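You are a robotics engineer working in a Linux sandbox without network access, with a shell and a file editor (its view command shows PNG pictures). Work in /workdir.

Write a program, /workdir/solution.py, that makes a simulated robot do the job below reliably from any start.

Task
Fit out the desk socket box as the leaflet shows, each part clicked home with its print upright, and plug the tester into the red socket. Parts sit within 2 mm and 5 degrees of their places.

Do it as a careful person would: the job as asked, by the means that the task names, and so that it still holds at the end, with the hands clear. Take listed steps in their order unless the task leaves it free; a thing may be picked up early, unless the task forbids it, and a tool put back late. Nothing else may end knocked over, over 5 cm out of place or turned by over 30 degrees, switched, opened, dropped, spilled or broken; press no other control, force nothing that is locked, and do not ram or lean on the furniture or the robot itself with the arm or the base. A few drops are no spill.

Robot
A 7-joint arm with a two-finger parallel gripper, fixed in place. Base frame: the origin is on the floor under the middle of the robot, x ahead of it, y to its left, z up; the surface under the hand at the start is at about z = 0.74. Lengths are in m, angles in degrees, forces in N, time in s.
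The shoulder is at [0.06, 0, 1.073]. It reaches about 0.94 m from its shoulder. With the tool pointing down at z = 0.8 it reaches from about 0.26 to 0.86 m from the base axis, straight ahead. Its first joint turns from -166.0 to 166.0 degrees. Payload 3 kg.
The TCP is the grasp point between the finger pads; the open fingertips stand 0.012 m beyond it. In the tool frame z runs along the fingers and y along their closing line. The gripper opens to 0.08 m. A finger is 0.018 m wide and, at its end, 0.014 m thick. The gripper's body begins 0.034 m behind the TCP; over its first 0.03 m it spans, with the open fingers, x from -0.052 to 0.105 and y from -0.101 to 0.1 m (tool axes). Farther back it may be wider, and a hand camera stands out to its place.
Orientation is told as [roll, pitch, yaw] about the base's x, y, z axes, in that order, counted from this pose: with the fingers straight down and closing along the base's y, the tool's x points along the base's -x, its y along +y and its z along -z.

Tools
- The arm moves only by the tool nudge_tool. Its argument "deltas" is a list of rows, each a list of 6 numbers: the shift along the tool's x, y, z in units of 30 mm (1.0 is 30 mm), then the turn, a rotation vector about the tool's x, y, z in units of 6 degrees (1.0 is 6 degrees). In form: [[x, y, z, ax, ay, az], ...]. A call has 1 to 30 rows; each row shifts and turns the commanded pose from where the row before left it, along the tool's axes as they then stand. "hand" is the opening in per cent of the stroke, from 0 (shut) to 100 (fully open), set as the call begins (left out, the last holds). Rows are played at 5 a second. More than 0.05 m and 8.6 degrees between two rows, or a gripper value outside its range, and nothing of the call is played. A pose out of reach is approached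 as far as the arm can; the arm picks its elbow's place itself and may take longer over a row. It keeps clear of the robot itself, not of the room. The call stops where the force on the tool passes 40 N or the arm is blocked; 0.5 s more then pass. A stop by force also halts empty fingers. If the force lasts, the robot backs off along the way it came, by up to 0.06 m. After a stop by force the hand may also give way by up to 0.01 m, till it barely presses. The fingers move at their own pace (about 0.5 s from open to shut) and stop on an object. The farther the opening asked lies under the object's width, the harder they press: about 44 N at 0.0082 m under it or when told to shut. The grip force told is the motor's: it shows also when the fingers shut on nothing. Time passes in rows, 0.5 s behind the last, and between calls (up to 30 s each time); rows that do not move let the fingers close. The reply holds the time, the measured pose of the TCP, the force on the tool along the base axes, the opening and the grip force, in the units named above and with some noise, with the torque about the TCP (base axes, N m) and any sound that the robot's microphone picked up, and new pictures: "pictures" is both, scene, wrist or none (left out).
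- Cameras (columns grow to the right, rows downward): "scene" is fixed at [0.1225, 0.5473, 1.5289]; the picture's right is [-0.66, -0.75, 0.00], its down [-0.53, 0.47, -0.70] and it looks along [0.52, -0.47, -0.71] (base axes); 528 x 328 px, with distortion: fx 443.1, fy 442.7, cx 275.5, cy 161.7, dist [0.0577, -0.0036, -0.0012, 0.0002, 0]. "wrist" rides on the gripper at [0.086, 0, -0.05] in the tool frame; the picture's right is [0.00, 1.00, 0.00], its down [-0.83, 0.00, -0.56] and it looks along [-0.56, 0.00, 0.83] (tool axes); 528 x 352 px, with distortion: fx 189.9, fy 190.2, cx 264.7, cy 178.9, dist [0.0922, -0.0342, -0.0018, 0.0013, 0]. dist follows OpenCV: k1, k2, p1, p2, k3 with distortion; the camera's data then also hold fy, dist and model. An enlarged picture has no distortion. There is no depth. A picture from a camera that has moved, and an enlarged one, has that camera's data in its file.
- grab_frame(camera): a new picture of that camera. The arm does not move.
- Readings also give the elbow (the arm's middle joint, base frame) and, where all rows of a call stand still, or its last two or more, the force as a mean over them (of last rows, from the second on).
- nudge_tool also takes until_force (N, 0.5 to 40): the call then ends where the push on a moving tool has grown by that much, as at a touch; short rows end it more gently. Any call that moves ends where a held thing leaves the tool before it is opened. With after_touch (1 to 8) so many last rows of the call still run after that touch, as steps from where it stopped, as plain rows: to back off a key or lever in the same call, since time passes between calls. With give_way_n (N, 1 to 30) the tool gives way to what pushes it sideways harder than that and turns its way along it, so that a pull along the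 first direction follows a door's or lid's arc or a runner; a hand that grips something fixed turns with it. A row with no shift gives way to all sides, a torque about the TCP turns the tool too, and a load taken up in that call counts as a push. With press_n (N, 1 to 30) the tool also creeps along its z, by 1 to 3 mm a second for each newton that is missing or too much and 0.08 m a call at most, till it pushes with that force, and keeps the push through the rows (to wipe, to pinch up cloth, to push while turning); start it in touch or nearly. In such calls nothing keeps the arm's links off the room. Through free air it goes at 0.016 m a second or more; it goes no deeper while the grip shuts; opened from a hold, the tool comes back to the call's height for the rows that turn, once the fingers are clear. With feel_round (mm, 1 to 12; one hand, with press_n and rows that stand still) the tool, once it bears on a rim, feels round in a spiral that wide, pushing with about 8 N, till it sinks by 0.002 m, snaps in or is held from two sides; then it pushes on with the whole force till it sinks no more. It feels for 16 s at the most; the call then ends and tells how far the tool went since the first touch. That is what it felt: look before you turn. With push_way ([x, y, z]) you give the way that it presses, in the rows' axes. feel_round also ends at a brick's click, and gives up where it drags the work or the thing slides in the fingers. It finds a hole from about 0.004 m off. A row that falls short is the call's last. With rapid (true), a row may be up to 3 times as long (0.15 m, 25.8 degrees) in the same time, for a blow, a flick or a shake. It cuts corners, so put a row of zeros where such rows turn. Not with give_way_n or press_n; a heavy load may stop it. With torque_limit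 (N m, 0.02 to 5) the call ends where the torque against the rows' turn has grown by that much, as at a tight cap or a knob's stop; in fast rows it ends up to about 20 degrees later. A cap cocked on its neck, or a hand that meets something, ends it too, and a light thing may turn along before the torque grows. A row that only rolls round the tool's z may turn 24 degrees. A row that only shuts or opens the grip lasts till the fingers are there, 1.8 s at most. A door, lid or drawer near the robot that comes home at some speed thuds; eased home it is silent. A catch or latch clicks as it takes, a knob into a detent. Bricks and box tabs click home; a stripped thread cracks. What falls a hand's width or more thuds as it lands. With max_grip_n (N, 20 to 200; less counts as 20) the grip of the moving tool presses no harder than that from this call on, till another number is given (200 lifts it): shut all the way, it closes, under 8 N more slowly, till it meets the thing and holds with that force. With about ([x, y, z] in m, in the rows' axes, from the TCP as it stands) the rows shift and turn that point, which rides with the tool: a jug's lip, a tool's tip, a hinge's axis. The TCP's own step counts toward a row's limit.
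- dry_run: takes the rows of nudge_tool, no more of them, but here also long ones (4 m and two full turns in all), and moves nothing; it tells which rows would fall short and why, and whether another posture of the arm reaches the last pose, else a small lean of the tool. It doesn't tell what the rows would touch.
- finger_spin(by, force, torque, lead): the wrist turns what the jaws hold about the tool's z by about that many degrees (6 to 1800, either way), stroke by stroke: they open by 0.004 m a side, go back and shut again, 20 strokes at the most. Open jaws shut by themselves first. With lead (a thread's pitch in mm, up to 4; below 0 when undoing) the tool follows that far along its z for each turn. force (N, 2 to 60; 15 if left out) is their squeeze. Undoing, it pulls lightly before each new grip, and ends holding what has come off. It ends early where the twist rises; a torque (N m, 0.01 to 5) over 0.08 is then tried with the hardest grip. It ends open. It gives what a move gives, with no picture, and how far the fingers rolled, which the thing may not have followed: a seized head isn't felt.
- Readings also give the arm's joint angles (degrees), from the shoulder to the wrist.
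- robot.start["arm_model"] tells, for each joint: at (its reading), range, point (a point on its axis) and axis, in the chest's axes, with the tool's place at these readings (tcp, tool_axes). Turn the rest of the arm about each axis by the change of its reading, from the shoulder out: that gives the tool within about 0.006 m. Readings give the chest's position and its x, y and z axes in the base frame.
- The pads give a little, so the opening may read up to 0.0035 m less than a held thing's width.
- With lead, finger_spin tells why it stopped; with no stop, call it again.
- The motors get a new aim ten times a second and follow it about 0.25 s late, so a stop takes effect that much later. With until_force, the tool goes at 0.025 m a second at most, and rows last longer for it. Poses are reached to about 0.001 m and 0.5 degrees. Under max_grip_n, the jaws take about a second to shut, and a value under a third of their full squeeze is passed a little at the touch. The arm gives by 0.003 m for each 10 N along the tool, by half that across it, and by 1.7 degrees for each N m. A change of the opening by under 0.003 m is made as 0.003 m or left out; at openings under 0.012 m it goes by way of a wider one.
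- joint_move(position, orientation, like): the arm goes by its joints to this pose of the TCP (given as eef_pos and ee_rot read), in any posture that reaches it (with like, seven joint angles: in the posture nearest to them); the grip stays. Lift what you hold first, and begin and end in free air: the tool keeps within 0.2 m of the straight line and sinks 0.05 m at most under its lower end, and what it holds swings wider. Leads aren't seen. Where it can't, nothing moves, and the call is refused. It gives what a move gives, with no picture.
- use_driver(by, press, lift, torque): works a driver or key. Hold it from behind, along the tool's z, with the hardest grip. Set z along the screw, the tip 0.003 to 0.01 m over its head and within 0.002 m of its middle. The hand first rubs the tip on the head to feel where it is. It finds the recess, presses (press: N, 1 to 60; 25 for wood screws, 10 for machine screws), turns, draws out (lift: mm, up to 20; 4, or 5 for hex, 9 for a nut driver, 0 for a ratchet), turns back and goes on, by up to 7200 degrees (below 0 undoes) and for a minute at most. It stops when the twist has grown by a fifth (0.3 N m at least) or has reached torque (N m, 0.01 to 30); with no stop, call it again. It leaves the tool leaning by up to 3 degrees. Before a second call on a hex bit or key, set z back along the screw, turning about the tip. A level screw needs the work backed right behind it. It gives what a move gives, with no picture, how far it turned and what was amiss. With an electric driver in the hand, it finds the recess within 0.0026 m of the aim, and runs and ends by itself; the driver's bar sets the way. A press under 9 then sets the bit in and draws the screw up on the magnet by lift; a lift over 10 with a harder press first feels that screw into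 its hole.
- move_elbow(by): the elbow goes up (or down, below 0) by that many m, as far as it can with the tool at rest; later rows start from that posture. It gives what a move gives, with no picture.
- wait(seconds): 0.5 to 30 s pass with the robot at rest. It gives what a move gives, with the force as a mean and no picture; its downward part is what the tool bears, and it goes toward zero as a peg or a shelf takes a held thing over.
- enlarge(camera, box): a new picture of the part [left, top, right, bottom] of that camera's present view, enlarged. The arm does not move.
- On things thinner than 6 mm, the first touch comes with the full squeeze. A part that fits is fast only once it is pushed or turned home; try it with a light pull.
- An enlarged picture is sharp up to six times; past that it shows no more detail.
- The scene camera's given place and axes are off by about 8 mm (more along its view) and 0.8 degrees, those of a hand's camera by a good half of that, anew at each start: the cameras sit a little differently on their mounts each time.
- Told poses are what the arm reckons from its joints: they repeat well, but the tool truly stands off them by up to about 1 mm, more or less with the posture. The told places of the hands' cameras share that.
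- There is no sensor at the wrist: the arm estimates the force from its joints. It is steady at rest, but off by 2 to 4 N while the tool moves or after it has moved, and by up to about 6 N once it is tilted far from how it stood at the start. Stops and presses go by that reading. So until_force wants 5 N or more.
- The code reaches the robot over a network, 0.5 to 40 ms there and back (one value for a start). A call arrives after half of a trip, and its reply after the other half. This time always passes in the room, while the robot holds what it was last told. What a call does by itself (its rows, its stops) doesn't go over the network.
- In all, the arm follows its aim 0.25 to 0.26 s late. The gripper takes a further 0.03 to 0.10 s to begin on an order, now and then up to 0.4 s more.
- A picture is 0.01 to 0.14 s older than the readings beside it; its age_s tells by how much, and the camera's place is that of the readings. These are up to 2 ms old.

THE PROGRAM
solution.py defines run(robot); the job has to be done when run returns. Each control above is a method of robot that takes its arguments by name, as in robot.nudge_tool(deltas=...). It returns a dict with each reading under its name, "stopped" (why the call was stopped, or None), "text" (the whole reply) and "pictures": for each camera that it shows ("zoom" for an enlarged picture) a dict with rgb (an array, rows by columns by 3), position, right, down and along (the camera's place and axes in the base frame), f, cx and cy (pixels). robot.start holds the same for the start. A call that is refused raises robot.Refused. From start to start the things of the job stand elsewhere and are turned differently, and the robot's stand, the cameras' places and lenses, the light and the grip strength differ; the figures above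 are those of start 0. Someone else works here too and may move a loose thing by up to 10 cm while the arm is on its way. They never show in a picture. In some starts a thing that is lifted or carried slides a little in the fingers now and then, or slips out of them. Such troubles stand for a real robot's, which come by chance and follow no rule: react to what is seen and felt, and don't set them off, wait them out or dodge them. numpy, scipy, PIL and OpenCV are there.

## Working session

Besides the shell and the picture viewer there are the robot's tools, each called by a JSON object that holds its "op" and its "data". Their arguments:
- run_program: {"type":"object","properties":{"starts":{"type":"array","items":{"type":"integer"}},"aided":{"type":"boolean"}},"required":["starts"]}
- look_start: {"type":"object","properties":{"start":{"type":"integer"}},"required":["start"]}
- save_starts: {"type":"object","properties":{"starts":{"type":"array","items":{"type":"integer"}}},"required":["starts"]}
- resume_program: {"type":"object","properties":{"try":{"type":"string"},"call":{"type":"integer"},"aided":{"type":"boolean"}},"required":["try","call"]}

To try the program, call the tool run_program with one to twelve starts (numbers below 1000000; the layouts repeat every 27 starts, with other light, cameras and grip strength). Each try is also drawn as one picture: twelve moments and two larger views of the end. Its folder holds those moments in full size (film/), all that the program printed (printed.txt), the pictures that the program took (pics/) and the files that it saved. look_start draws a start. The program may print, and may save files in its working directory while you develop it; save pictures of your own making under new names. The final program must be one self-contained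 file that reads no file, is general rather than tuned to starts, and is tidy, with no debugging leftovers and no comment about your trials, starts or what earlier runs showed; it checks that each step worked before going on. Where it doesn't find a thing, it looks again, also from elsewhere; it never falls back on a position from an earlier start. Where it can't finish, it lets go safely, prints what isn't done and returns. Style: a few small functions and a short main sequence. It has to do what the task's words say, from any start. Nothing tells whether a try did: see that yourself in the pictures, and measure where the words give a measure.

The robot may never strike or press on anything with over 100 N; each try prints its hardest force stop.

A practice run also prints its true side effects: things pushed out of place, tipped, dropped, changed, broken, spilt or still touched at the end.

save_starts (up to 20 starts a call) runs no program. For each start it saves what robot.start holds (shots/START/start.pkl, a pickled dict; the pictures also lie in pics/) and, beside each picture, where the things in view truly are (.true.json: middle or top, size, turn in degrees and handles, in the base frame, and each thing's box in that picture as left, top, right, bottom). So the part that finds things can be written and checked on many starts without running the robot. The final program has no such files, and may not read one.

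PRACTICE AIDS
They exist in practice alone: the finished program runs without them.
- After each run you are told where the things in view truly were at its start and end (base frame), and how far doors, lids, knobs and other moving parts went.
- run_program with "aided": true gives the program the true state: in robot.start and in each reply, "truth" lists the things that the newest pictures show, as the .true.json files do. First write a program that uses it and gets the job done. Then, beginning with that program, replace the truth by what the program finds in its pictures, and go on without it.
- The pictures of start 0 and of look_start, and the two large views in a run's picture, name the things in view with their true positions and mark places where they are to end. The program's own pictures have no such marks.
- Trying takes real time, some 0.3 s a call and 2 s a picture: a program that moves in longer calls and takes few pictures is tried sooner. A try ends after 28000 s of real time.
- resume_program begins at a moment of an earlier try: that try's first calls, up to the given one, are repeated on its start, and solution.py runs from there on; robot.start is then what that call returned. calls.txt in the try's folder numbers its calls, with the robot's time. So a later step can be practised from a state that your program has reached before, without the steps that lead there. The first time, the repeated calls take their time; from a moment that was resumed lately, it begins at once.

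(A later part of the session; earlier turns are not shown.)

View /workdir/tmp/m.png

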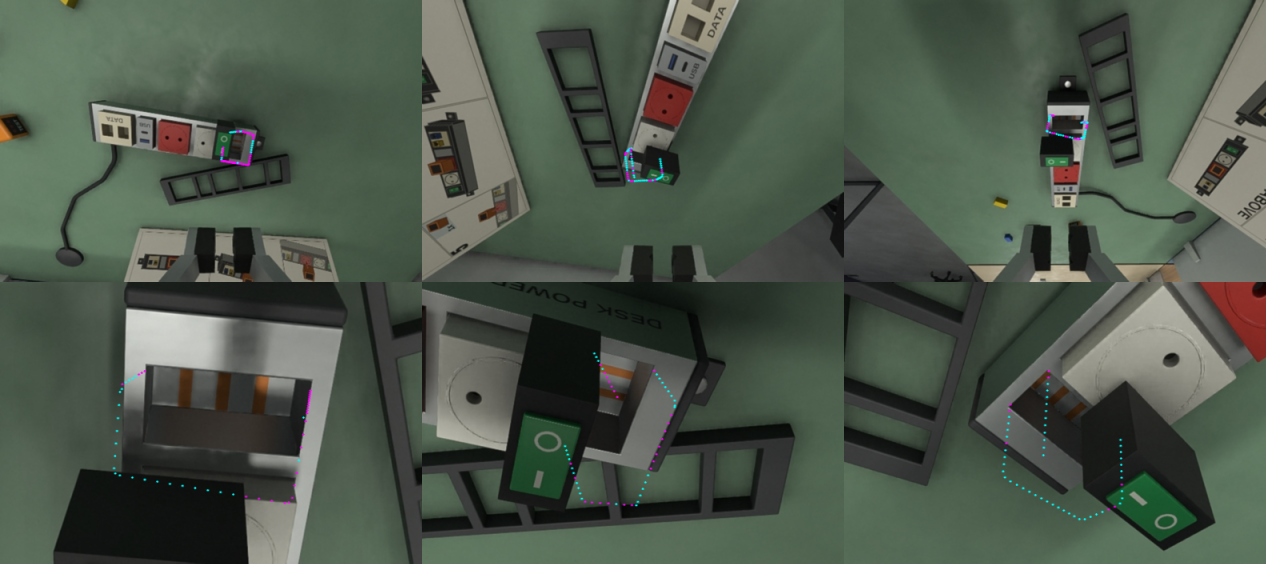

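```bash
cd /workdir; ls; wc -l src/*.py; cat build.sh
```

```text
__pycache__
build.sh
dev.py
dumplog.py
m1.py
m2.py
m3.py
m4.py
meas.py
mont.py
pics
resume.pkl
runs
shots
show.py
showm.py
slides.py
sm.sh
solution.py
src
start0
sub.py
t1.py
t10.py
t11.py
t12.py
t13.py
t14.py
t15.py
t16.py
t17.py
t18.py
t19.py
t2.py
t20.py
t3.py
t4.py
t5.py
t6.py
t7.py
t8.py
t9.py
t_ik.py
tmp
tr.sh
  112 src/10_geom.py
  155 src/20_arm.py
  138 src/30_eye.py
  174 src/40_things.py
  289 src/50_fit.py
   46 src/55_tumble.py
   85 src/60_desk.py
  148 src/70_plan.py
   92 src/80_cell.py
  176 src/85_find.py
  230 src/90_job.py
   47 src/base0.py
  113 src/exp.py
   43 src/kin0.py
   18 src/x1.py
   13 src/x2.py
 1879 total
#!/bin/bash
cd /workdir; cat src/[0-9][0-9]_*.py "$@" > solution.py; python3 -m py_compile solution.py && wc -l solution.py
```

```bash
cd /workdir; cat src/00*.py src/10_geom.py src/20_arm.py src/30_eye.py 2>/dev/null
```

```text
"""Fit out the desk socket box: five modules, two jacks, the bezel, then the tester.

Every thing is found by fitting its model to wrist-camera pictures. Parts that lie on their side
are stood up on the wooden block and taken again from above. A pose is a 4 x 4 matrix in the base
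frame, lengths are in m and angles in degrees unless a name says otherwise.
"""
import collections
import contextlib
import functools
import itertools

import cv2
import numpy as np
from scipy.spatial import ConvexHull
from scipy.spatial.transform import Rotation

MM = 0.001
X, Y, Z = np.eye(3)
DESK_GUESS = 0.74


class Setback(Exception):
    """A step did not work, and has to be looked at anew."""


def require(condition, complaint):
    if not condition:
        raise Setback(complaint)


@contextlib.contextmanager
def setbacks_told():
    """Print a setback, and go on after the block that it ended."""
    try:
        yield
    except Setback as setback:
        print(f'Setback: {setback}.')


# ---------------------------------------------------------------- poses

def pose(rotation=np.eye(3), place=(0, 0, 0)):
    rotation, place = np.asarray(rotation, float), np.asarray(place, float)
    T = np.zeros(np.broadcast_shapes(rotation.shape[:-2], place.shape[:-1]) + (4, 4))
    T[..., :3, :3], T[..., :3, 3], T[..., 3, 3] = rotation, place, 1
    return T


def shift(place):
    return pose(place=place)


def spin(vector):
    """Rotation matrices of rotation vectors in radians."""
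    vector = np.asarray(vector, float)
    return Rotation.from_rotvec(vector.reshape(-1, 3)).as_matrix().reshape(vector.shape + (3,))


def turn(axis, angle):
    return pose(spin(np.radians(angle)[..., None] * axis))


def inverse(T):
    R = np.swapaxes(T[..., :3, :3], -1, -2)
    return pose(R, -(R @ T[..., :3, 3:])[..., 0])


def carry(T, points):
    return points @ np.swapaxes(T[..., :3, :3], -1, -2) + T[..., None, :3, 3]


def moved(T, step):
    """T shifted by step[:3] and turned about its own origin by step[3:] (radians), in outer axes."""
    return pose(spin(step[..., 3:]) @ T[..., :3, :3], T[..., :3, 3] + step[..., :3])


def step_between(A, B):
    return np.r_[B[:3, 3] - A[:3, 3], Rotation.from_matrix(B[:3, :3] @ A[:3, :3].T).as_rotvec()]


def gap(A, B):
    """Distance and angle between two poses."""
    step = step_between(A, B)
    return np.linalg.norm(step[:3]), np.degrees(np.linalg.norm(step[3:]))


def raised(T, height):
    return shift(height * Z) @ T


def unit(v):
    return v / (np.linalg.norm(v, axis=-1, keepdims=True) + 1e-12)


def bearing(v):
    return np.degrees(np.arctan2(v[..., 1], v[..., 0]))


def grid(*axes):
    return np.stack(np.meshgrid(*axes, indexing='ij'), -1).reshape(-1, len(axes)).astype(float)


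SIGNS = grid([-1, 1], [-1, 1], [-1, 1])
QUARTER_TURNS = pose(Rotation.create_group('O').as_matrix().round())
POINTING_DOWN = pose(np.diag([-1.0, 1.0, -1.0]))


def hand_turn(yaw, tilt=0.0):
    """The tool's attitude. A positive tilt lifts the camera's side of the hand."""
    return turn(Z, yaw) @ turn(Y, tilt) @ POINTING_DOWN


# ---------------------------------------------------------------- the arm

def told_pose(reply):
    rotation = Rotation.from_euler('xyz', reply['ee_rot'], degrees=True).as_matrix()
    return pose(rotation, reply['eef_pos']) @ POINTING_DOWN


def angle_about(axis, start, end):
    return np.arctan2(np.cross(start, end) @ axis, (start * end).sum(-1) - (start @ axis) * (end @ axis))


def two_turns(outer, inner, start, end, branch):
    """Angles about two square axes that take start to end; NaN where there are none."""
    a, b = end @ outer, start @ inner
    rest = (start * start).sum(-1) - a * a - b * b
    c = branch * np.sqrt(np.where(rest > 0, rest, np.nan))
    middle = a[:, None] * outer + b[:, None] * inner + c[:, None] * np.cross(outer, inner)
    return angle_about(outer, middle, end), angle_about(inner, start, middle)


class Kinematics:
    """The arm's joints, from the model that comes with the start."""

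    def __init__(self, start):
        model, chest = start['arm_model'], pose(np.array(start['chest axes']).T, start['chest position'])
        self.zero = np.array(model['at'])
        self.low, self.high = np.array(model['range']).T
        self.points = carry(chest, np.array(model['point']))
        self.axes = unit(np.array(model['axis']) @ chest[:3, :3].T)
        self.home = told_pose(start)
        self.shoulder, self.wrist = self.points[1], self.points[5]

    def joint(self, i, radians):
        K = np.cross(np.eye(3), self.axes[i])
        R = np.eye(3) + np.sin(radians)[:, None, None] * K + (1 - np.cos(radians))[:, None, None] * (K @ K)
        return pose(R, self.points[i] - R @ self.points[i])

    def forward(self, postures):
        """The tool's poses, and the centres of balls that cover the wrist and forearm."""
        T = np.eye(4)
        for i, angles in enumerate(np.radians(postures - self.zero).T):
            T = T @ self.joint(i, angles)
            if i == 4:
                balls = [(0, 0), (0, 0.08), (0.09, 0.07), (0.18, 0.04), (0.27, 0)]
                forearm = carry(T, np.array([self.wrist - a * self.axes[4] + b * self.axes[5] for a, b in balls]))
        T = T @ self.home
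        return T, np.concatenate([forearm, carry(T, np.outer([-0.135, -0.18, -0.24], Z))], 1)

    def postures(self, T):
        """Joint angles that reach T, one row for each of many angles of the last joint."""
        last, wrist_branch, shoulder_branch = grid(np.arange(self.low[6] + 3.5, self.high[6], 3), [-1, 1], [-1, 1]).T
        q7 = np.radians(last - self.zero[6])
        chain = T @ inverse(self.home) @ self.joint(6, -q7)
        shoulder = carry(inverse(chain), self.shoulder[None])[:, 0] - self.wrist
        axis = self.axes[3]
        upper, fore = self.shoulder - self.points[3], self.wrist - self.points[3]
        cosine = (upper @ upper + fore @ fore - (shoulder ** 2).sum(1)) / (2 * np.sqrt(upper @ upper * (fore @ fore)))
        stretched = np.radians(self.zero[3]) - (angle_about(axis, -upper, fore) % (2 * np.pi))
        q4 = np.pi - np.arccos(np.where(abs(cosine) < 1, cosine, np.nan)) + stretched - np.radians(self.zero[3])
        bent = carry(self.joint(3, -q4), self.shoulder[None])[:, 0] - self.wrist
        q5, q6 = two_turns(self.axes[4], self.axes[5], shoulder, bent, wrist_branch)
        R = (chain @ self.joint(5, -q6) @ self.joint(4, -q5) @ self.joint(3, -q4))[:, :3, :3]
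        q1, q2 = two_turns(self.axes[0], self.axes[1], np.tile(self.axes[2], (len(R), 1)), R @ self.axes[2],
                           shoulder_branch)
        R = (self.joint(1, -q2) @ self.joint(0, -q1))[:, :3, :3] @ R
        q3 = angle_about(self.axes[2], self.axes[3], R @ self.axes[3])
        middle = (self.low + self.high) / 2
        q = (np.degrees(np.c_[q1, q2, q3, q4, q5, q6, q7]) + self.zero - middle + 180) % 360 - 180 + middle
        clear_of_stand = (q[:, 0] < 113) & (q[:, 1] > -42)
        return q[((q > self.low + 3) & (q < self.high - 3)).all(1) & clear_of_stand]

    def solve(self, T, near=None):
        """The easiest posture for T and its strain, or None. With near, one that is close to that."""
        q = self.postures(T)
        if not len(q):
            return None, np.inf
        slack = np.minimum(q - self.low, self.high - q)
        strain = ((np.maximum(25 - slack, 0) / 15) ** 2).sum(1) + (q[:, 2] / 45) ** 2 + (q[:, 4] / 110) ** 4
        strain += (np.maximum(42 - q[:, 3], 0) / 10) ** 2 + (np.maximum(12 - q[:, 5], 0) / 15) ** 2
        best = np.argmin(strain if near is None else strain + (((q - near) / 15) ** 2).sum(1))
        return q[best], strain[best]


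class Arm:
    """The robot's motions. aim is the commanded pose, tool the measured one."""

    def __init__(self, robot):
        self.robot = robot
        self.kinematics = Kinematics(robot.start)
        self.clicked = False
        self.read(robot.start)
        self.aim = self.tool

    def read(self, reply):
        self.tool, self.posture = told_pose(reply), np.array(reply['joint angles'])
        self.force, self.width = np.array(reply['force']), reply['grip_width']
        self.stopped = reply['stopped']
        self.clicked |= any(sound in str(reply.get('heard')) for sound in ('snap', 'click'))
        if self.stopped:
            self.aim = self.tool

    def follow(self, path, **options):
        """Move through a list of poses, one a row. False if something stopped it."""
        for first in range(0, len(path), 30):
            rows = []
            for T in path[first:first + 30]:
                step, R = step_between(self.aim, T), self.aim[:3, :3]
                rows.append(np.r_[step[:3] @ R / 0.03, np.degrees(step[3:] @ R) / 6].tolist())
                self.aim = T
            self.read(self.robot.nudge_tool(deltas=rows, **options))
            if self.stopped:
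                return False
        return True

    def glide(self, target, pace=0.03, **options):
        """A straight move at pace m a row. False if something stopped it."""
        distance, angle = gap(self.aim, target)
        shares = np.linspace(0, 1, int(max(distance / pace, angle / 7)) + 2)[1:]
        return self.follow(moved(self.aim, np.outer(shares, step_between(self.aim, target))), **options)

    def settle(self, target):
        """A short, exact move: what the joints fall short by is added to the aim."""
        self.glide(target, 0.01)
        for _ in range(3):
            distance, angle = gap(self.tool, target)
            if distance > 0.35 * MM or angle > 0.25:
                self.glide(moved(self.aim, 0.7 * step_between(self.tool, target)))

    def sink(self, depth, force, pace=1.5 * MM, up=Z):
        """Straight down, until the push has grown by force. False if it has."""
        return self.glide(shift(-depth * up) @ self.aim, pace, until_force=force)

    def wiggle(self, centre, radius):
        """Circle twice round a pose, twisting a little to and fro."""
        angles = np.linspace(0, 4 * np.pi, 24)[:, None]
        twists = np.radians(0.6) * np.sin(2.25 * angles) * Z
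        self.follow(moved(centre, np.c_[radius * (np.cos(angles) * X + np.sin(angles) * Y), twists]))

    def swing(self, target, posture):
        """A move by the joints. False if it is refused or stopped."""
        angles = Rotation.from_matrix((target @ POINTING_DOWN)[:3, :3]).as_euler('xyz', degrees=True)
        self.stopped = None
        try:
            reply = self.robot.joint_move(position=target[:3, 3].tolist(), orientation=angles.tolist(),
                                          like=posture.tolist())
        except self.robot.Refused:
            return False
        self.aim = target
        self.read(reply)
        return not self.stopped

    def grip(self, width):
        self.read(self.robot.nudge_tool(deltas=[[0] * 6], hand=float(np.clip(width / 0.08, 0, 1)) * 100))


# ---------------------------------------------------------------- pictures

COLOURS = dict(desk=(109, 130, 109), white=(188, 184, 174), red=(152, 50, 46), cream=(200, 189, 165),
               grey=(141, 140, 140), black=(54, 55, 54), yellow=(208, 175, 45), blue=(60, 88, 156),
               orange=(216, 130, 56), wood=(189, 158, 122), metal=(177, 176, 173), paper=(163, 153, 141))
DESK_TONES = [(114, 130, 114), (109, 130, 109), (103, 130, 104), (97, 130, 99)]
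DESK_GLOW = np.array([0.95, 1.05, 0.95])


def with_glare(rgb):
    return [rgb + share * (rgb.max() - rgb) for share in ((0, 0.2, 0.35) if np.ptp(rgb) > 90 else (0, 0.2))]


def camera_pose(picture):
    axes = np.c_[picture['right'], picture['down'], picture['along']]
    return pose(Rotation.from_matrix(axes).as_matrix(), picture['position'])


def sample(image, uv):
    """The image's values at pixel places uv (any shape, 2)."""
    flat = np.resize(np.clip(uv, -1, 1e4).astype(np.float32), (uv.size // 2048 + 1, 1024, 2))
    values = cv2.remap(image, flat, None, cv2.INTER_LINEAR, borderMode=cv2.BORDER_REPLICATE)
    return values.reshape((-1,) + image.shape[2:])[:uv.size // 2].reshape(uv.shape[:-1] + image.shape[2:])


def finger_solids(tool, width):
    pieces = [((0, 7, 2), (9.5, 8, 10.5)), ((0, 14, -22), (13, 13, 15))]
    return [(tool @ shift((np.array(middle) * MM + width / 2 * Y) * [1, side, 1]), np.array(half) * MM)
            for middle, half in pieces for side in (-1, 1)]


def solids_of(things, but=None):
    """The things that have been found, each as a pose and a half size."""
    return [(thing.pose, thing.half) for thing in things if thing is not but and thing.pose is not None]


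class View:
    """One enlarged picture of the wrist camera, with the fingers as they then stood."""

    def __init__(self, eye, picture):
        self.eye, self.tool, self.fingers = eye, eye.arm.tool, finger_solids(eye.arm.tool, eye.arm.width)
        self.told = camera_pose(picture)
        self.f, self.centre = picture['f'], np.array([picture['cx'], picture['cy']]) - 0.5
        self.image = cv2.GaussianBlur(picture['rgb'].astype(np.float32), (0, 0), 0.6)
        self.size = np.array(self.image.shape[1::-1])
        self.likenesses = {}

    @property
    def camera(self):
        return self.told @ self.eye.correction

    def pixels(self, points):
        """Where points of the camera's own frame are seen."""
        return points[..., :2] / np.maximum(points[..., 2:], 0.005) * self.f + self.centre

    def project(self, points):
        return self.pixels(carry(inverse(self.camera), points))

    def pixel_size(self, point):
        return np.linalg.norm(point - self.camera[:3, 3]) / self.f

    def shows(self, points, clear_of=()):
        """Which points lie in the picture, and outside the outlines of these solids."""
        uv = self.project(points)
        inside = ((uv > 3) & (uv < self.size - 4)).all(-1)
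        if clear_of:
            mask = np.zeros(self.size[::-1], np.float32)
            for T, half in clear_of:
                cv2.fillConvexPoly(mask, cv2.convexHull(self.project(carry(T, SIGNS * half)).astype(np.int32)), 1)
            inside &= sample(mask, uv) < 0.5
        return inside

    def likeness(self, colour):
        """From 0 to 1 at each pixel: how well a top face of this colour explains it, against all else."""
        if not self.likenesses:
            pixels = (self.image * self.eye.balance).reshape(-1, 3).T
            power = (pixels ** 2).sum(0) + 1.2e-4 * (pixels.sum(0) + 150) ** 2

            def misfit(looks, dimmest, brightest):
                looks = np.float32(looks)
                dot, square = looks @ pixels, (looks ** 2).sum(1, keepdims=True)
                light = np.clip(dot / square, dimmest, brightest)
                return (power - light * (2 * dot - light * square)).min(0)

            misfits = {name: misfit(with_glare(np.array(rgb)), 0.55, 1.5) for name, rgb in COLOURS.items()}
            misfits['desk'] = misfit(DESK_TONES, 0.42, 1.6)
            best = np.min([*misfits.values(), misfit(DESK_GLOW * [*COLOURS.values()], 0.15, 0.5)], 0)
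            self.likenesses = {name: (best / value).reshape(self.size[::-1]) for name, value in misfits.items()}
        return self.likenesses[colour]

    def bare(self):
        """From 0 to 1 at each pixel: whether it is green, and no darker than what lies round it."""
        red, green, blue = cv2.split(cv2.GaussianBlur(self.image * self.eye.balance, (0, 0), 0.8))
        lit = green > 0.7 * cv2.medianBlur(np.uint8(green.clip(0, 255)), 31)
        return np.clip(((2 * green - red - blue) / (2 * green + 10) - 0.07) / 0.04, 0, 1) * lit


class Eye:
    """The wrist camera. correction is how it truly sits, as seen from its told place."""

    def __init__(self, robot, arm, desk):
        self.robot, self.arm, self.desk = robot, arm, desk
        self.lens = robot.start['pictures']['wrist']
        self.size = np.array(self.lens['rgb'].shape[1::-1])
        self.mount = inverse(arm.tool) @ camera_pose(self.lens)
        self.correction, self.balance = np.eye(4), np.ones(3, np.float32)

    def enlarge(self, low, high):
        reply = self.robot.enlarge(camera='wrist', box=[int(v) for v in (*low, *high)])
        return View(self, reply['pictures']['zoom'])

    def wide(self):
        return self.enlarge((0, 0), self.size)

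    def look(self, points):
        """A picture that these points just fit into."""
        q = carry(inverse(self.arm.tool @ self.mount @ self.correction), points)
        xy = np.clip(q[:, :2] / np.maximum(q[:, 2:], 0.02), -1.3, 1.3)
        square, (k1, k2) = (xy ** 2).sum(1, keepdims=True), self.lens['dist'][:2]
        uv = xy * (1 + k1 * square + k2 * square ** 2) * self.lens['f'] + [self.lens['cx'], self.lens['cy']]
        size = self.size * np.clip((np.ptp(uv, axis=0) / self.size).max(), 0.17, 1)
        low = np.clip((uv.min(0) + uv.max(0) - size) / 2, 0, self.size - size)
        return self.enlarge(low, low + size)

    def balance_on_desk(self, view):
        pixels = view.image.reshape(-1, 3)
        green = pixels[(pixels[:, 1] > 1.12 * pixels[:, 0]) & (pixels[:, 1] > pixels[:, 2])]
        if len(green) > len(pixels) / 20:
            self.balance = np.float32(COLOURS['desk'] / np.percentile(green, 70, axis=0))

    def tool_pose(self, attitude, point, distance, above_centre=12.0):
        """The tool's pose from which the point is seen, so many degrees above the picture's centre."""
        camera = attitude @ self.mount
        ray = (camera @ turn(X, above_centre))[..., :3, 2]
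        return shift(point - distance * ray - camera[..., :3, 3]) @ attitude
```

```bash
cd /workdir; cat src/40_things.py src/55_tumble.py src/60_desk.py
```

```text
# ---------------------------------------------------------------- the things (sizes in mm)

WIDE, NARROW = 18 * MM, 8 * MM
HOLE, INK, ROCKER = 0.22, (24, 24, 24), (45, 115, 68)


# A piece of a thing to shut the fingers on, so far along its x. With a skew, they turn the thing as they shut.
Handle = collections.namedtuple('Handle', 'x half play skew', defaults=(0,))
BEZEL_HANDLES = [Handle(x * MM, np.array([32, 29, 6]) * MM, WIDE) for x in (-90, -45, 45, 90)]
BEZEL_HANDLES += [Handle(x * MM, np.array([half, 32, 6]) * MM, NARROW)
                  for x, half in ((-99.3, 22.8), (-53.2, 29.9), (0, 29.8), (41.8, 18.5), (114.5, 7.5))]


def rectangle(x, y, width, height):
    return np.array([[-1, -1], [1, -1], [1, 1], [-1, 1]]) * [width / 2, height / 2] + [x, y]


def disc(x, y, radius, sides=12):
    angles = np.linspace(0, 2 * np.pi, sides, endpoint=False)
    return radius * np.c_[np.cos(angles), np.sin(angles)] + [x, y]


def stack(*levels):
    """The corners of a solid, from its outlines at some heights."""
    return np.vstack([np.c_[outline, np.full(len(outline), z)] for outline, z in levels])


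def chamfered(size, inset, rise):
    x, y, z = size
    full = rectangle(0, 0, x, y)
    return stack((full, z / 2), (full, rise - z / 2), (rectangle(0, 0, x - 2 * inset, y - 2 * inset), -z / 2))


def rounded(size, radius):
    octant = unit(grid([0, 1], [0, 1], [0, 1])[1:]) * radius + np.array(size) / 2 - radius
    return (SIGNS[:, None] * octant).reshape(-1, 3)


def within(outline, points):
    sides, offsets = np.roll(outline, -1, 0) - outline, points[:, None, :2] - outline
    return (sides[:, 0] * offsets[..., 1] > sides[:, 1] * offsets[..., 0]).all(1)


def solid_edges(corners):
    """Each edge of a convex solid, with the normals of the faces that meet there."""
    hull = ConvexHull(corners)
    for face, neighbours in enumerate(hull.neighbors):
        for k, other in enumerate(neighbours):
            normals = hull.equations[[face, other], :3]
            if face < other and normals[0] @ normals[1] < 0.999:
                yield (*corners[np.delete(hull.simplices[face], k)], *normals)


class Mark:
    """A print or a hole in a thing's top. Its colour is one of its own, a shade of the thing's, or none."""

    def __init__(self, outline, colour=None, rise=0.0, sharp=True):
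        self.outline, self.colour, self.rise, self.sharp = outline, colour, rise, sharp


class Thing:
    """A block with its print on top (z), reading upright along y, and its pose once it is found."""

    def __init__(self, name, size, colour, marks=(), body=None, pins=(), dark_foot=False):
        self.name, self.colour, self.marks, self.dark_foot = name, colour, marks, dark_foot
        self.half = np.array(size) / 2 * MM
        self.corners = np.vstack([SIGNS * size / 2, *pins]) * MM
        self.pose, self.last_place, self.fitted = None, None, []
        self.pins = PIN_LENGTH * MM if pins else 0
        self.long = bool(size[0] > 200)
        self.handle = Handle(0, self.half, WIDE)
        self.spare_handles = BEZEL_HANDLES if self.long else [self.handle._replace(skew=skew) for skew in (-20, 20)]
        self.attitudes = [Q for Q in QUARTER_TURNS if Q[2, 2] > 0 or not (self.long or colour == 'wood')]
        self.lookalikes = [Q for Q in self.attitudes if abs(abs(Q[:3, :3]) @ size - size).max() < 4.5]
        self.lay_edges(size, [SIGNS * size / 2 if body is None else body, *pins])
        self.lay_skin(np.array(size, float))

    def lay_edges(self, size, solids):
        edges = [edge for solid in solids for edge in solid_edges(solid)]
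        for mark in self.marks:
            loop = stack((mark.outline, size[2] / 2 + mark.rise))
            edges += [(a, b, Z, Z) for a, b in zip(loop, np.roll(loop, -1, 0)) if mark.sharp]
        rows, spacing = [], np.sqrt(max(size)) / 2
        for a, b, *normals in edges:
            count = int(np.linalg.norm(b - a) / spacing + 0.65)
            rows += [((a + (b - a) * (k + 0.5) / count) * MM, unit(b - a), *normals) for k in range(count)]
        self.edges = np.array(rows)

    def lay_skin(self, size):
        """Points all over the faces in a mixed order, with their colours."""
        self.faces, body = [], np.array(COLOURS[self.colour], float)
        self.spacing, inset = np.sqrt(size[0] * size[1]) / 40, min(1.5, size.max() / 32)
        for normal in np.vstack([np.eye(3), -np.eye(3)]):
            ticks = [[n * s / 2] if n else np.linspace(inset - s / 2, s / 2 - inset, int(s / self.spacing) + 1)
                     for n, s in zip(normal, size)]
            points = np.random.default_rng(0).permutation(grid(*ticks))
            colours = np.tile(body, (len(points), 1))
            if self.dark_foot:
                colours[points[:, 2] < 0] = (73, 75, 78)
            for mark in self.marks if normal[2] > 0 else ():
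                inside = within(mark.outline, points)
                colours[inside] = mark.colour * body if np.isscalar(mark.colour) else mark.colour or np.nan
                points[inside, 2] = size[2] / 2 + mark.rise
            known = ~np.isnan(colours[:, 0])
            self.faces.append((normal, points[known] * MM, colours[known]))

    def lose(self):
        if self.pose is not None:
            self.pose, self.last_place = None, self.pose[:3, 3]

    def outline(self, T, margin):
        return carry(T, SIGNS * (abs(self.corners).max(0) + margin))

    def meets(self, points, margin):
        """Whether any point of each row lies within margin of the thing. Its windows are free."""
        inside = (abs(points) < self.half + margin).all(-1)
        for low, high in (mark.outline[::2] * MM for mark in self.marks if mark.colour is None):
            inside &= ((points[..., :2] < low + margin) | (points[..., :2] > high - margin)).any(-1)
        return inside.any(-1)

    def foot(self, T):
        return carry(T, self.corners)[:, 2].min()

    def resting(self, T, floor):
        """T, lifted or lowered until the thing stands on that height."""
        return raised(T, floor - self.foot(T))


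BAYS = dict(switch=(-95.1, 23.3), white=(-53.1, 46), red=(0.0, 46), charger=(41.8, 23.4), data=(83.7, 46))
JACK_HOLES = dict(yellow=(-11.2, 3.0), blue=(11.2, 3.0))
PIN_PLACES, PIN_LENGTH = (-9.5, 9.5), 19


def make_module(name, width, colour, marks, dark_foot=False):
    size = (width, 45, 42)
    return Thing(name, size, colour, marks, chamfered(size, 1.3, 1.9), dark_foot=dark_foot)


def make_jack(colour):
    size = (14.5, 16.5, 30.5)
    marks = [Mark(rectangle(0, 1.6, 11.4, 8), INK), Mark(rectangle(0, -4, 5.6, 3.1), INK)]
    return Thing(colour + ' jack', size, colour, marks, chamfered(size, 1, 1.5))


def make_things():
    holes = [Mark(disc(x, 0, 2.7), HOLE) for x in PIN_PLACES]
    pins = [stack((disc(x, 0, 2.4, 8), -18), (disc(x, 0, 2.4, 8), -34), (disc(x, 0, 1.2, 8), -18 - PIN_LENGTH))
            for x in PIN_PLACES]
    light = (190, 200, 190)
    return dict(
        box=Thing('box', (244, 58, 40), 'metal', [Mark(rectangle(x, 0, w, 46)) for x, w in BAYS.values()]),
        block=Thing('wooden block', (54, 44, 26), 'wood', [Mark(disc(x, 0, 3.05), HOLE) for x in PIN_PLACES]),
        leaflet=Thing('leaflet', (422, 302, 3), 'paper'),
        bezel=Thing('bezel', (244, 58, 12), 'black', [Mark(rectangle(x, 0, w + 0.8, 46.6)) for x, w in BAYS.values()]),
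        white=make_module('white socket', 45, 'white', holes, dark_foot=True),
        red=make_module('red socket', 45, 'red', holes, dark_foot=True),
        data=make_module('data module', 45, 'cream',
                         [Mark(rectangle(x, y, 15.1, 17.4), 0.28) for x, y in JACK_HOLES.values()]
                         + [Mark(rectangle(0, -14, 22, 6), 0.72, sharp=False)]),
        charger=make_module('charger', 22.3, 'grey',
                            [Mark(rectangle(0, 10, 14, 5.7), (20, 25, 40)), Mark(rectangle(0, -2.7, 8.8, 3.5), INK),
                             Mark(rectangle(0, -13.5, 15, 5), 0.62, sharp=False)]),
        switch=make_module('switch', 22.3, 'black',
                           [Mark(rectangle(0, 0, 15.5, 30), ROCKER, 2), Mark(rectangle(0, 7.75, 2, 7.5), light, 2),
                            Mark(disc(0, -7.5, 3.5), light, 2), Mark(disc(0, -7.5, 2.2), ROCKER, 2, sharp=False)]),
        yellow=make_jack('yellow'),
        blue=make_jack('blue'),
        tester=Thing('tester', (38, 34, 36), 'orange',
                     [Mark(rectangle(0, 0, 28, 24), (40, 42, 44), 0.15),
                      Mark(rectangle(0, -6.25, 20, 5.5), (100, 100, 100), sharp=False),
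                      *(Mark(disc(x, 5, 2.3), (95, 42, 40), sharp=False) for x in (-8, 0, 8))],
                     rounded((38, 34, 36), 4.8), pins))




def rough_match(thing, poses, views, span):
    """For many poses at once: how well edges lie within span of the thing's, with its colour between them."""
    a, b, c = grid([-1, 1], [-1, 1], np.linspace(-0.8, 0.8, 5)).T
    sides = np.vstack([np.roll(np.c_[a, b, c], k, 1) for k in range(3)])
    points, along = sides * thing.half, abs(sides) < 1
    flesh = thing.faces[2][1][:30] * np.c_[np.full((30, 2), 0.9), np.linspace(-0.9, 0.9, 30)]
    desk, score = views[0].eye.desk, 0
    for view in views:
        local = inverse(view.camera) @ poses
        facing = ((inverse(local)[:, None, :3, 3] - points) * sides > 0) & ~along
        weight = np.array([0, 1, 0.4])[facing.sum(2)]
        uv = view.pixels(carry(local, points))
        step = unit(view.pixels(carry(local, points + along * MM)) - uv)[..., ::-1] * [-1, 1]
        step *= max(span / view.pixel_size(poses[0, :3, 3]), 1)
        jump = np.linalg.norm(sample(view.image, uv + step) - sample(view.image, uv - step), axis=2)
        colour = sample(view.likeness(thing.colour) - view.bare, view.pixels(carry(local, flesh)))
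        score += (weight * jump / (jump + 25)).sum(1) / weight.sum(1) + 0.3 * colour.mean(1)
    inside = desk.distances(carry(poses, flesh), thing) <= 0
    return score / len(views) - 0.4 * inside.any(0).mean(1)


def tumbled(thing, views, centre, radius):
    """The quality and pose of a thing that lies on others or leans on them, by a random search in all attitudes."""
    random, desk = np.random.default_rng(0), views[0].eye.desk
    seeds = [T for floor in (0, 0.02, 0.04, 0.055) for T in footprints(thing, views, centre, radius, desk.height + floor, 3)]
    if not seeds:
        return 0.0, None
    poses, angle = np.array(seeds), 0.2 if thing.long else 2.0
    for span, keep in ((4, 200), (3, 120), (2.5, 60), (2, 40), (1.5, 30), (1, 20), (1, 20)):
        steps = random.normal(size=(len(poses), (20000 if span == 4 else 4000) // len(poses), 6))
        steps *= np.repeat([span * (2 if span == 4 else 1) * MM, angle], 3)
        steps[:, 0] = 0
        tries = moved(poses[:, None], steps)
        scores = rough_match(thing, tries.reshape(-1, 4, 4), views, span * MM).reshape(len(poses), -1)
        if span < 4:
            scores = np.where(scores == scores.max(1, keepdims=True), scores, -1)
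        poses = tries.reshape(-1, 4, 4)[np.argsort(-scores.ravel())[:keep]]
        angle = 0.8 * span * MM / thing.half.max()
    distinct = []
    for T in poses:
        corners = carry(T, SIGNS * thing.half)
        if all(np.linalg.norm(corners[:, None] - other, axis=2).min(1).max() > 5 * MM for _, other in distinct):
            distinct.append((T, corners))
    return better(*(right_way_round(thing, T, views, FREE) for T, _ in distinct[:3]))
# ---------------------------------------------------------------- room on the desk

def body_points():
    """Points on the underside of the gripper's body, its side box and its camera, in the tool's frame."""
    pieces = [([(-22, -34), (0, -34), (22, -34), *grid([-32, 32], [-50, -72, -95])], np.linspace(-103, 103, 17)),
              ([(-40, -43), (-52, -43), (-52, -61), (-52, -80)], (-17, 0, 17)),
              ([(97, -49), (107, -66), (78, -62), (88, -80), (55, -76)], (-22, 0, 22))]
    return np.array([(x, y, z) for section, across in pieces for x, z in section for y in across]) * MM


def finger_points(width):
    x, y, z, side = grid([-1, 0, 1], [0, 0.5, 1], [12, 5, -2, -9, -17, -25, -34], [-1, 1]).T
    root = np.clip((4 - z) / 38, 0, 1)
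    return np.c_[x * (9 + 3 * root), side * (y * (14 + 12 * root) + width / 2 / MM), z] * MM


BODY = body_points()
ARM_RADIUS = 0.06


class Desk:
    """The desk's height, the things on it, and a map of where it is bare (above 0) or cluttered (below)."""
    CELL = 3 * MM
    TICKS = np.arange(-270, 271) * CELL

    def __init__(self, things):
        self.things, self.height, self.frame, self.walls = things, DESK_GUESS, np.eye(4), []
        self.bare = np.zeros((len(self.TICKS),) * 2, np.float32)

    def settle_on(self, box):
        self.frame = raised(box.pose, -box.half[2])
        self.height = self.frame[2, 3]

    def note(self, view):
        points = carry(self.frame, grid(self.TICKS, self.TICKS, [2 * MM]))
        shown = view.shows(points, view.fingers + [(T, half + 4 * MM) for T, half in solids_of(self.things)])
        bare = sample(view.bare, view.project(points[shown]))
        self.bare.ravel()[shown] = self.bare.ravel()[shown] / 2 + bare - 0.5

    def bareness(self, points):
        local = (points - self.frame[:3, 3]) @ self.frame[:3, :3]
        return sample(self.bare, (local[..., 1::-1] - self.TICKS[0]) / self.CELL)

    def find_walls(self):
        """A wall may stand wherever the desk is not seen to go on, but for the robot's side."""
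        self.walls = []
        for axis, side in ((0, -1), (0, 1), (1, 1)):
            bare, cluttered = (self.bare > 0.2).sum(1 - axis), (self.bare < -0.2).sum(1 - axis)
            extent = (side * self.TICKS)[(bare > 15) & (bare > cluttered)].max(initial=0.3)
            self.walls.append((self.frame @ shift(np.eye(3)[axis] * side * (extent + 1)), np.ones(3)))

    def obstacles(self, but):
        """The solids to keep clear of. The leaflet counts with the space behind it."""
        solids = list(self.walls)
        for thing in self.things:
            if thing is not but and thing.pose is not None:
                low, high = thing.corners.min(0), thing.corners.max(0)
                if thing.name == 'leaflet':
                    low, high = low - [0.01, 0, 0.15], high + [0.01, 0.01, 0.003]
                if thing.name == 'box':
                    low, high = low - 4 * MM * X, high + 4 * MM * X
                solids.append((thing.pose @ shift((low + high) / 2), (high - low) / 2))
        return solids

    def distances(self, points, but=None):
        """From each point to the desk's top and to each obstacle near by, along a new first axis."""
        result, flat = [points[..., 2] - self.height], points.reshape(-1, 3)
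        middle, spread = flat.mean(0), np.linalg.norm(np.ptp(flat, axis=0)) / 2 + 0.1
        for T, half in self.obstacles(but):
            if np.linalg.norm(T[:3, 3] - middle) < spread + np.linalg.norm(half):
                beyond = np.maximum(abs((points - T[:3, 3]) @ T[:3, :3]) - half, 0)
                result.append(np.sqrt((beyond ** 2).sum(-1)))
        return np.array(result)

    def crowding(self, tools, width, thing):
        """For each tool pose, a cost that grows as the hand nears anything but the thing it is for."""
        fingers = carry(tools, finger_points(width))
        room = np.minimum(self.distances(fingers, thing).min(-1, keepdims=True).reshape(-1, len(tools)), 1)
        body = self.distances(carry(tools, BODY), thing).min(-1) - 3 * MM
        cost = np.exp(-room / (3 * MM)).sum(0) + 2 * np.exp(-body / (8 * MM)).sum(0)
        on_clutter = ((self.bareness(fingers) < -0.2) & (fingers[..., 2] < self.height + 9 * MM)).any(1)
        blocked = (room[0] < 1.5 * MM) | (room[1:] < 1.2 * MM).any(0) | (body < 3 * MM).any(0)
        return np.where(blocked, np.inf, cost + 4 * on_clutter)
```

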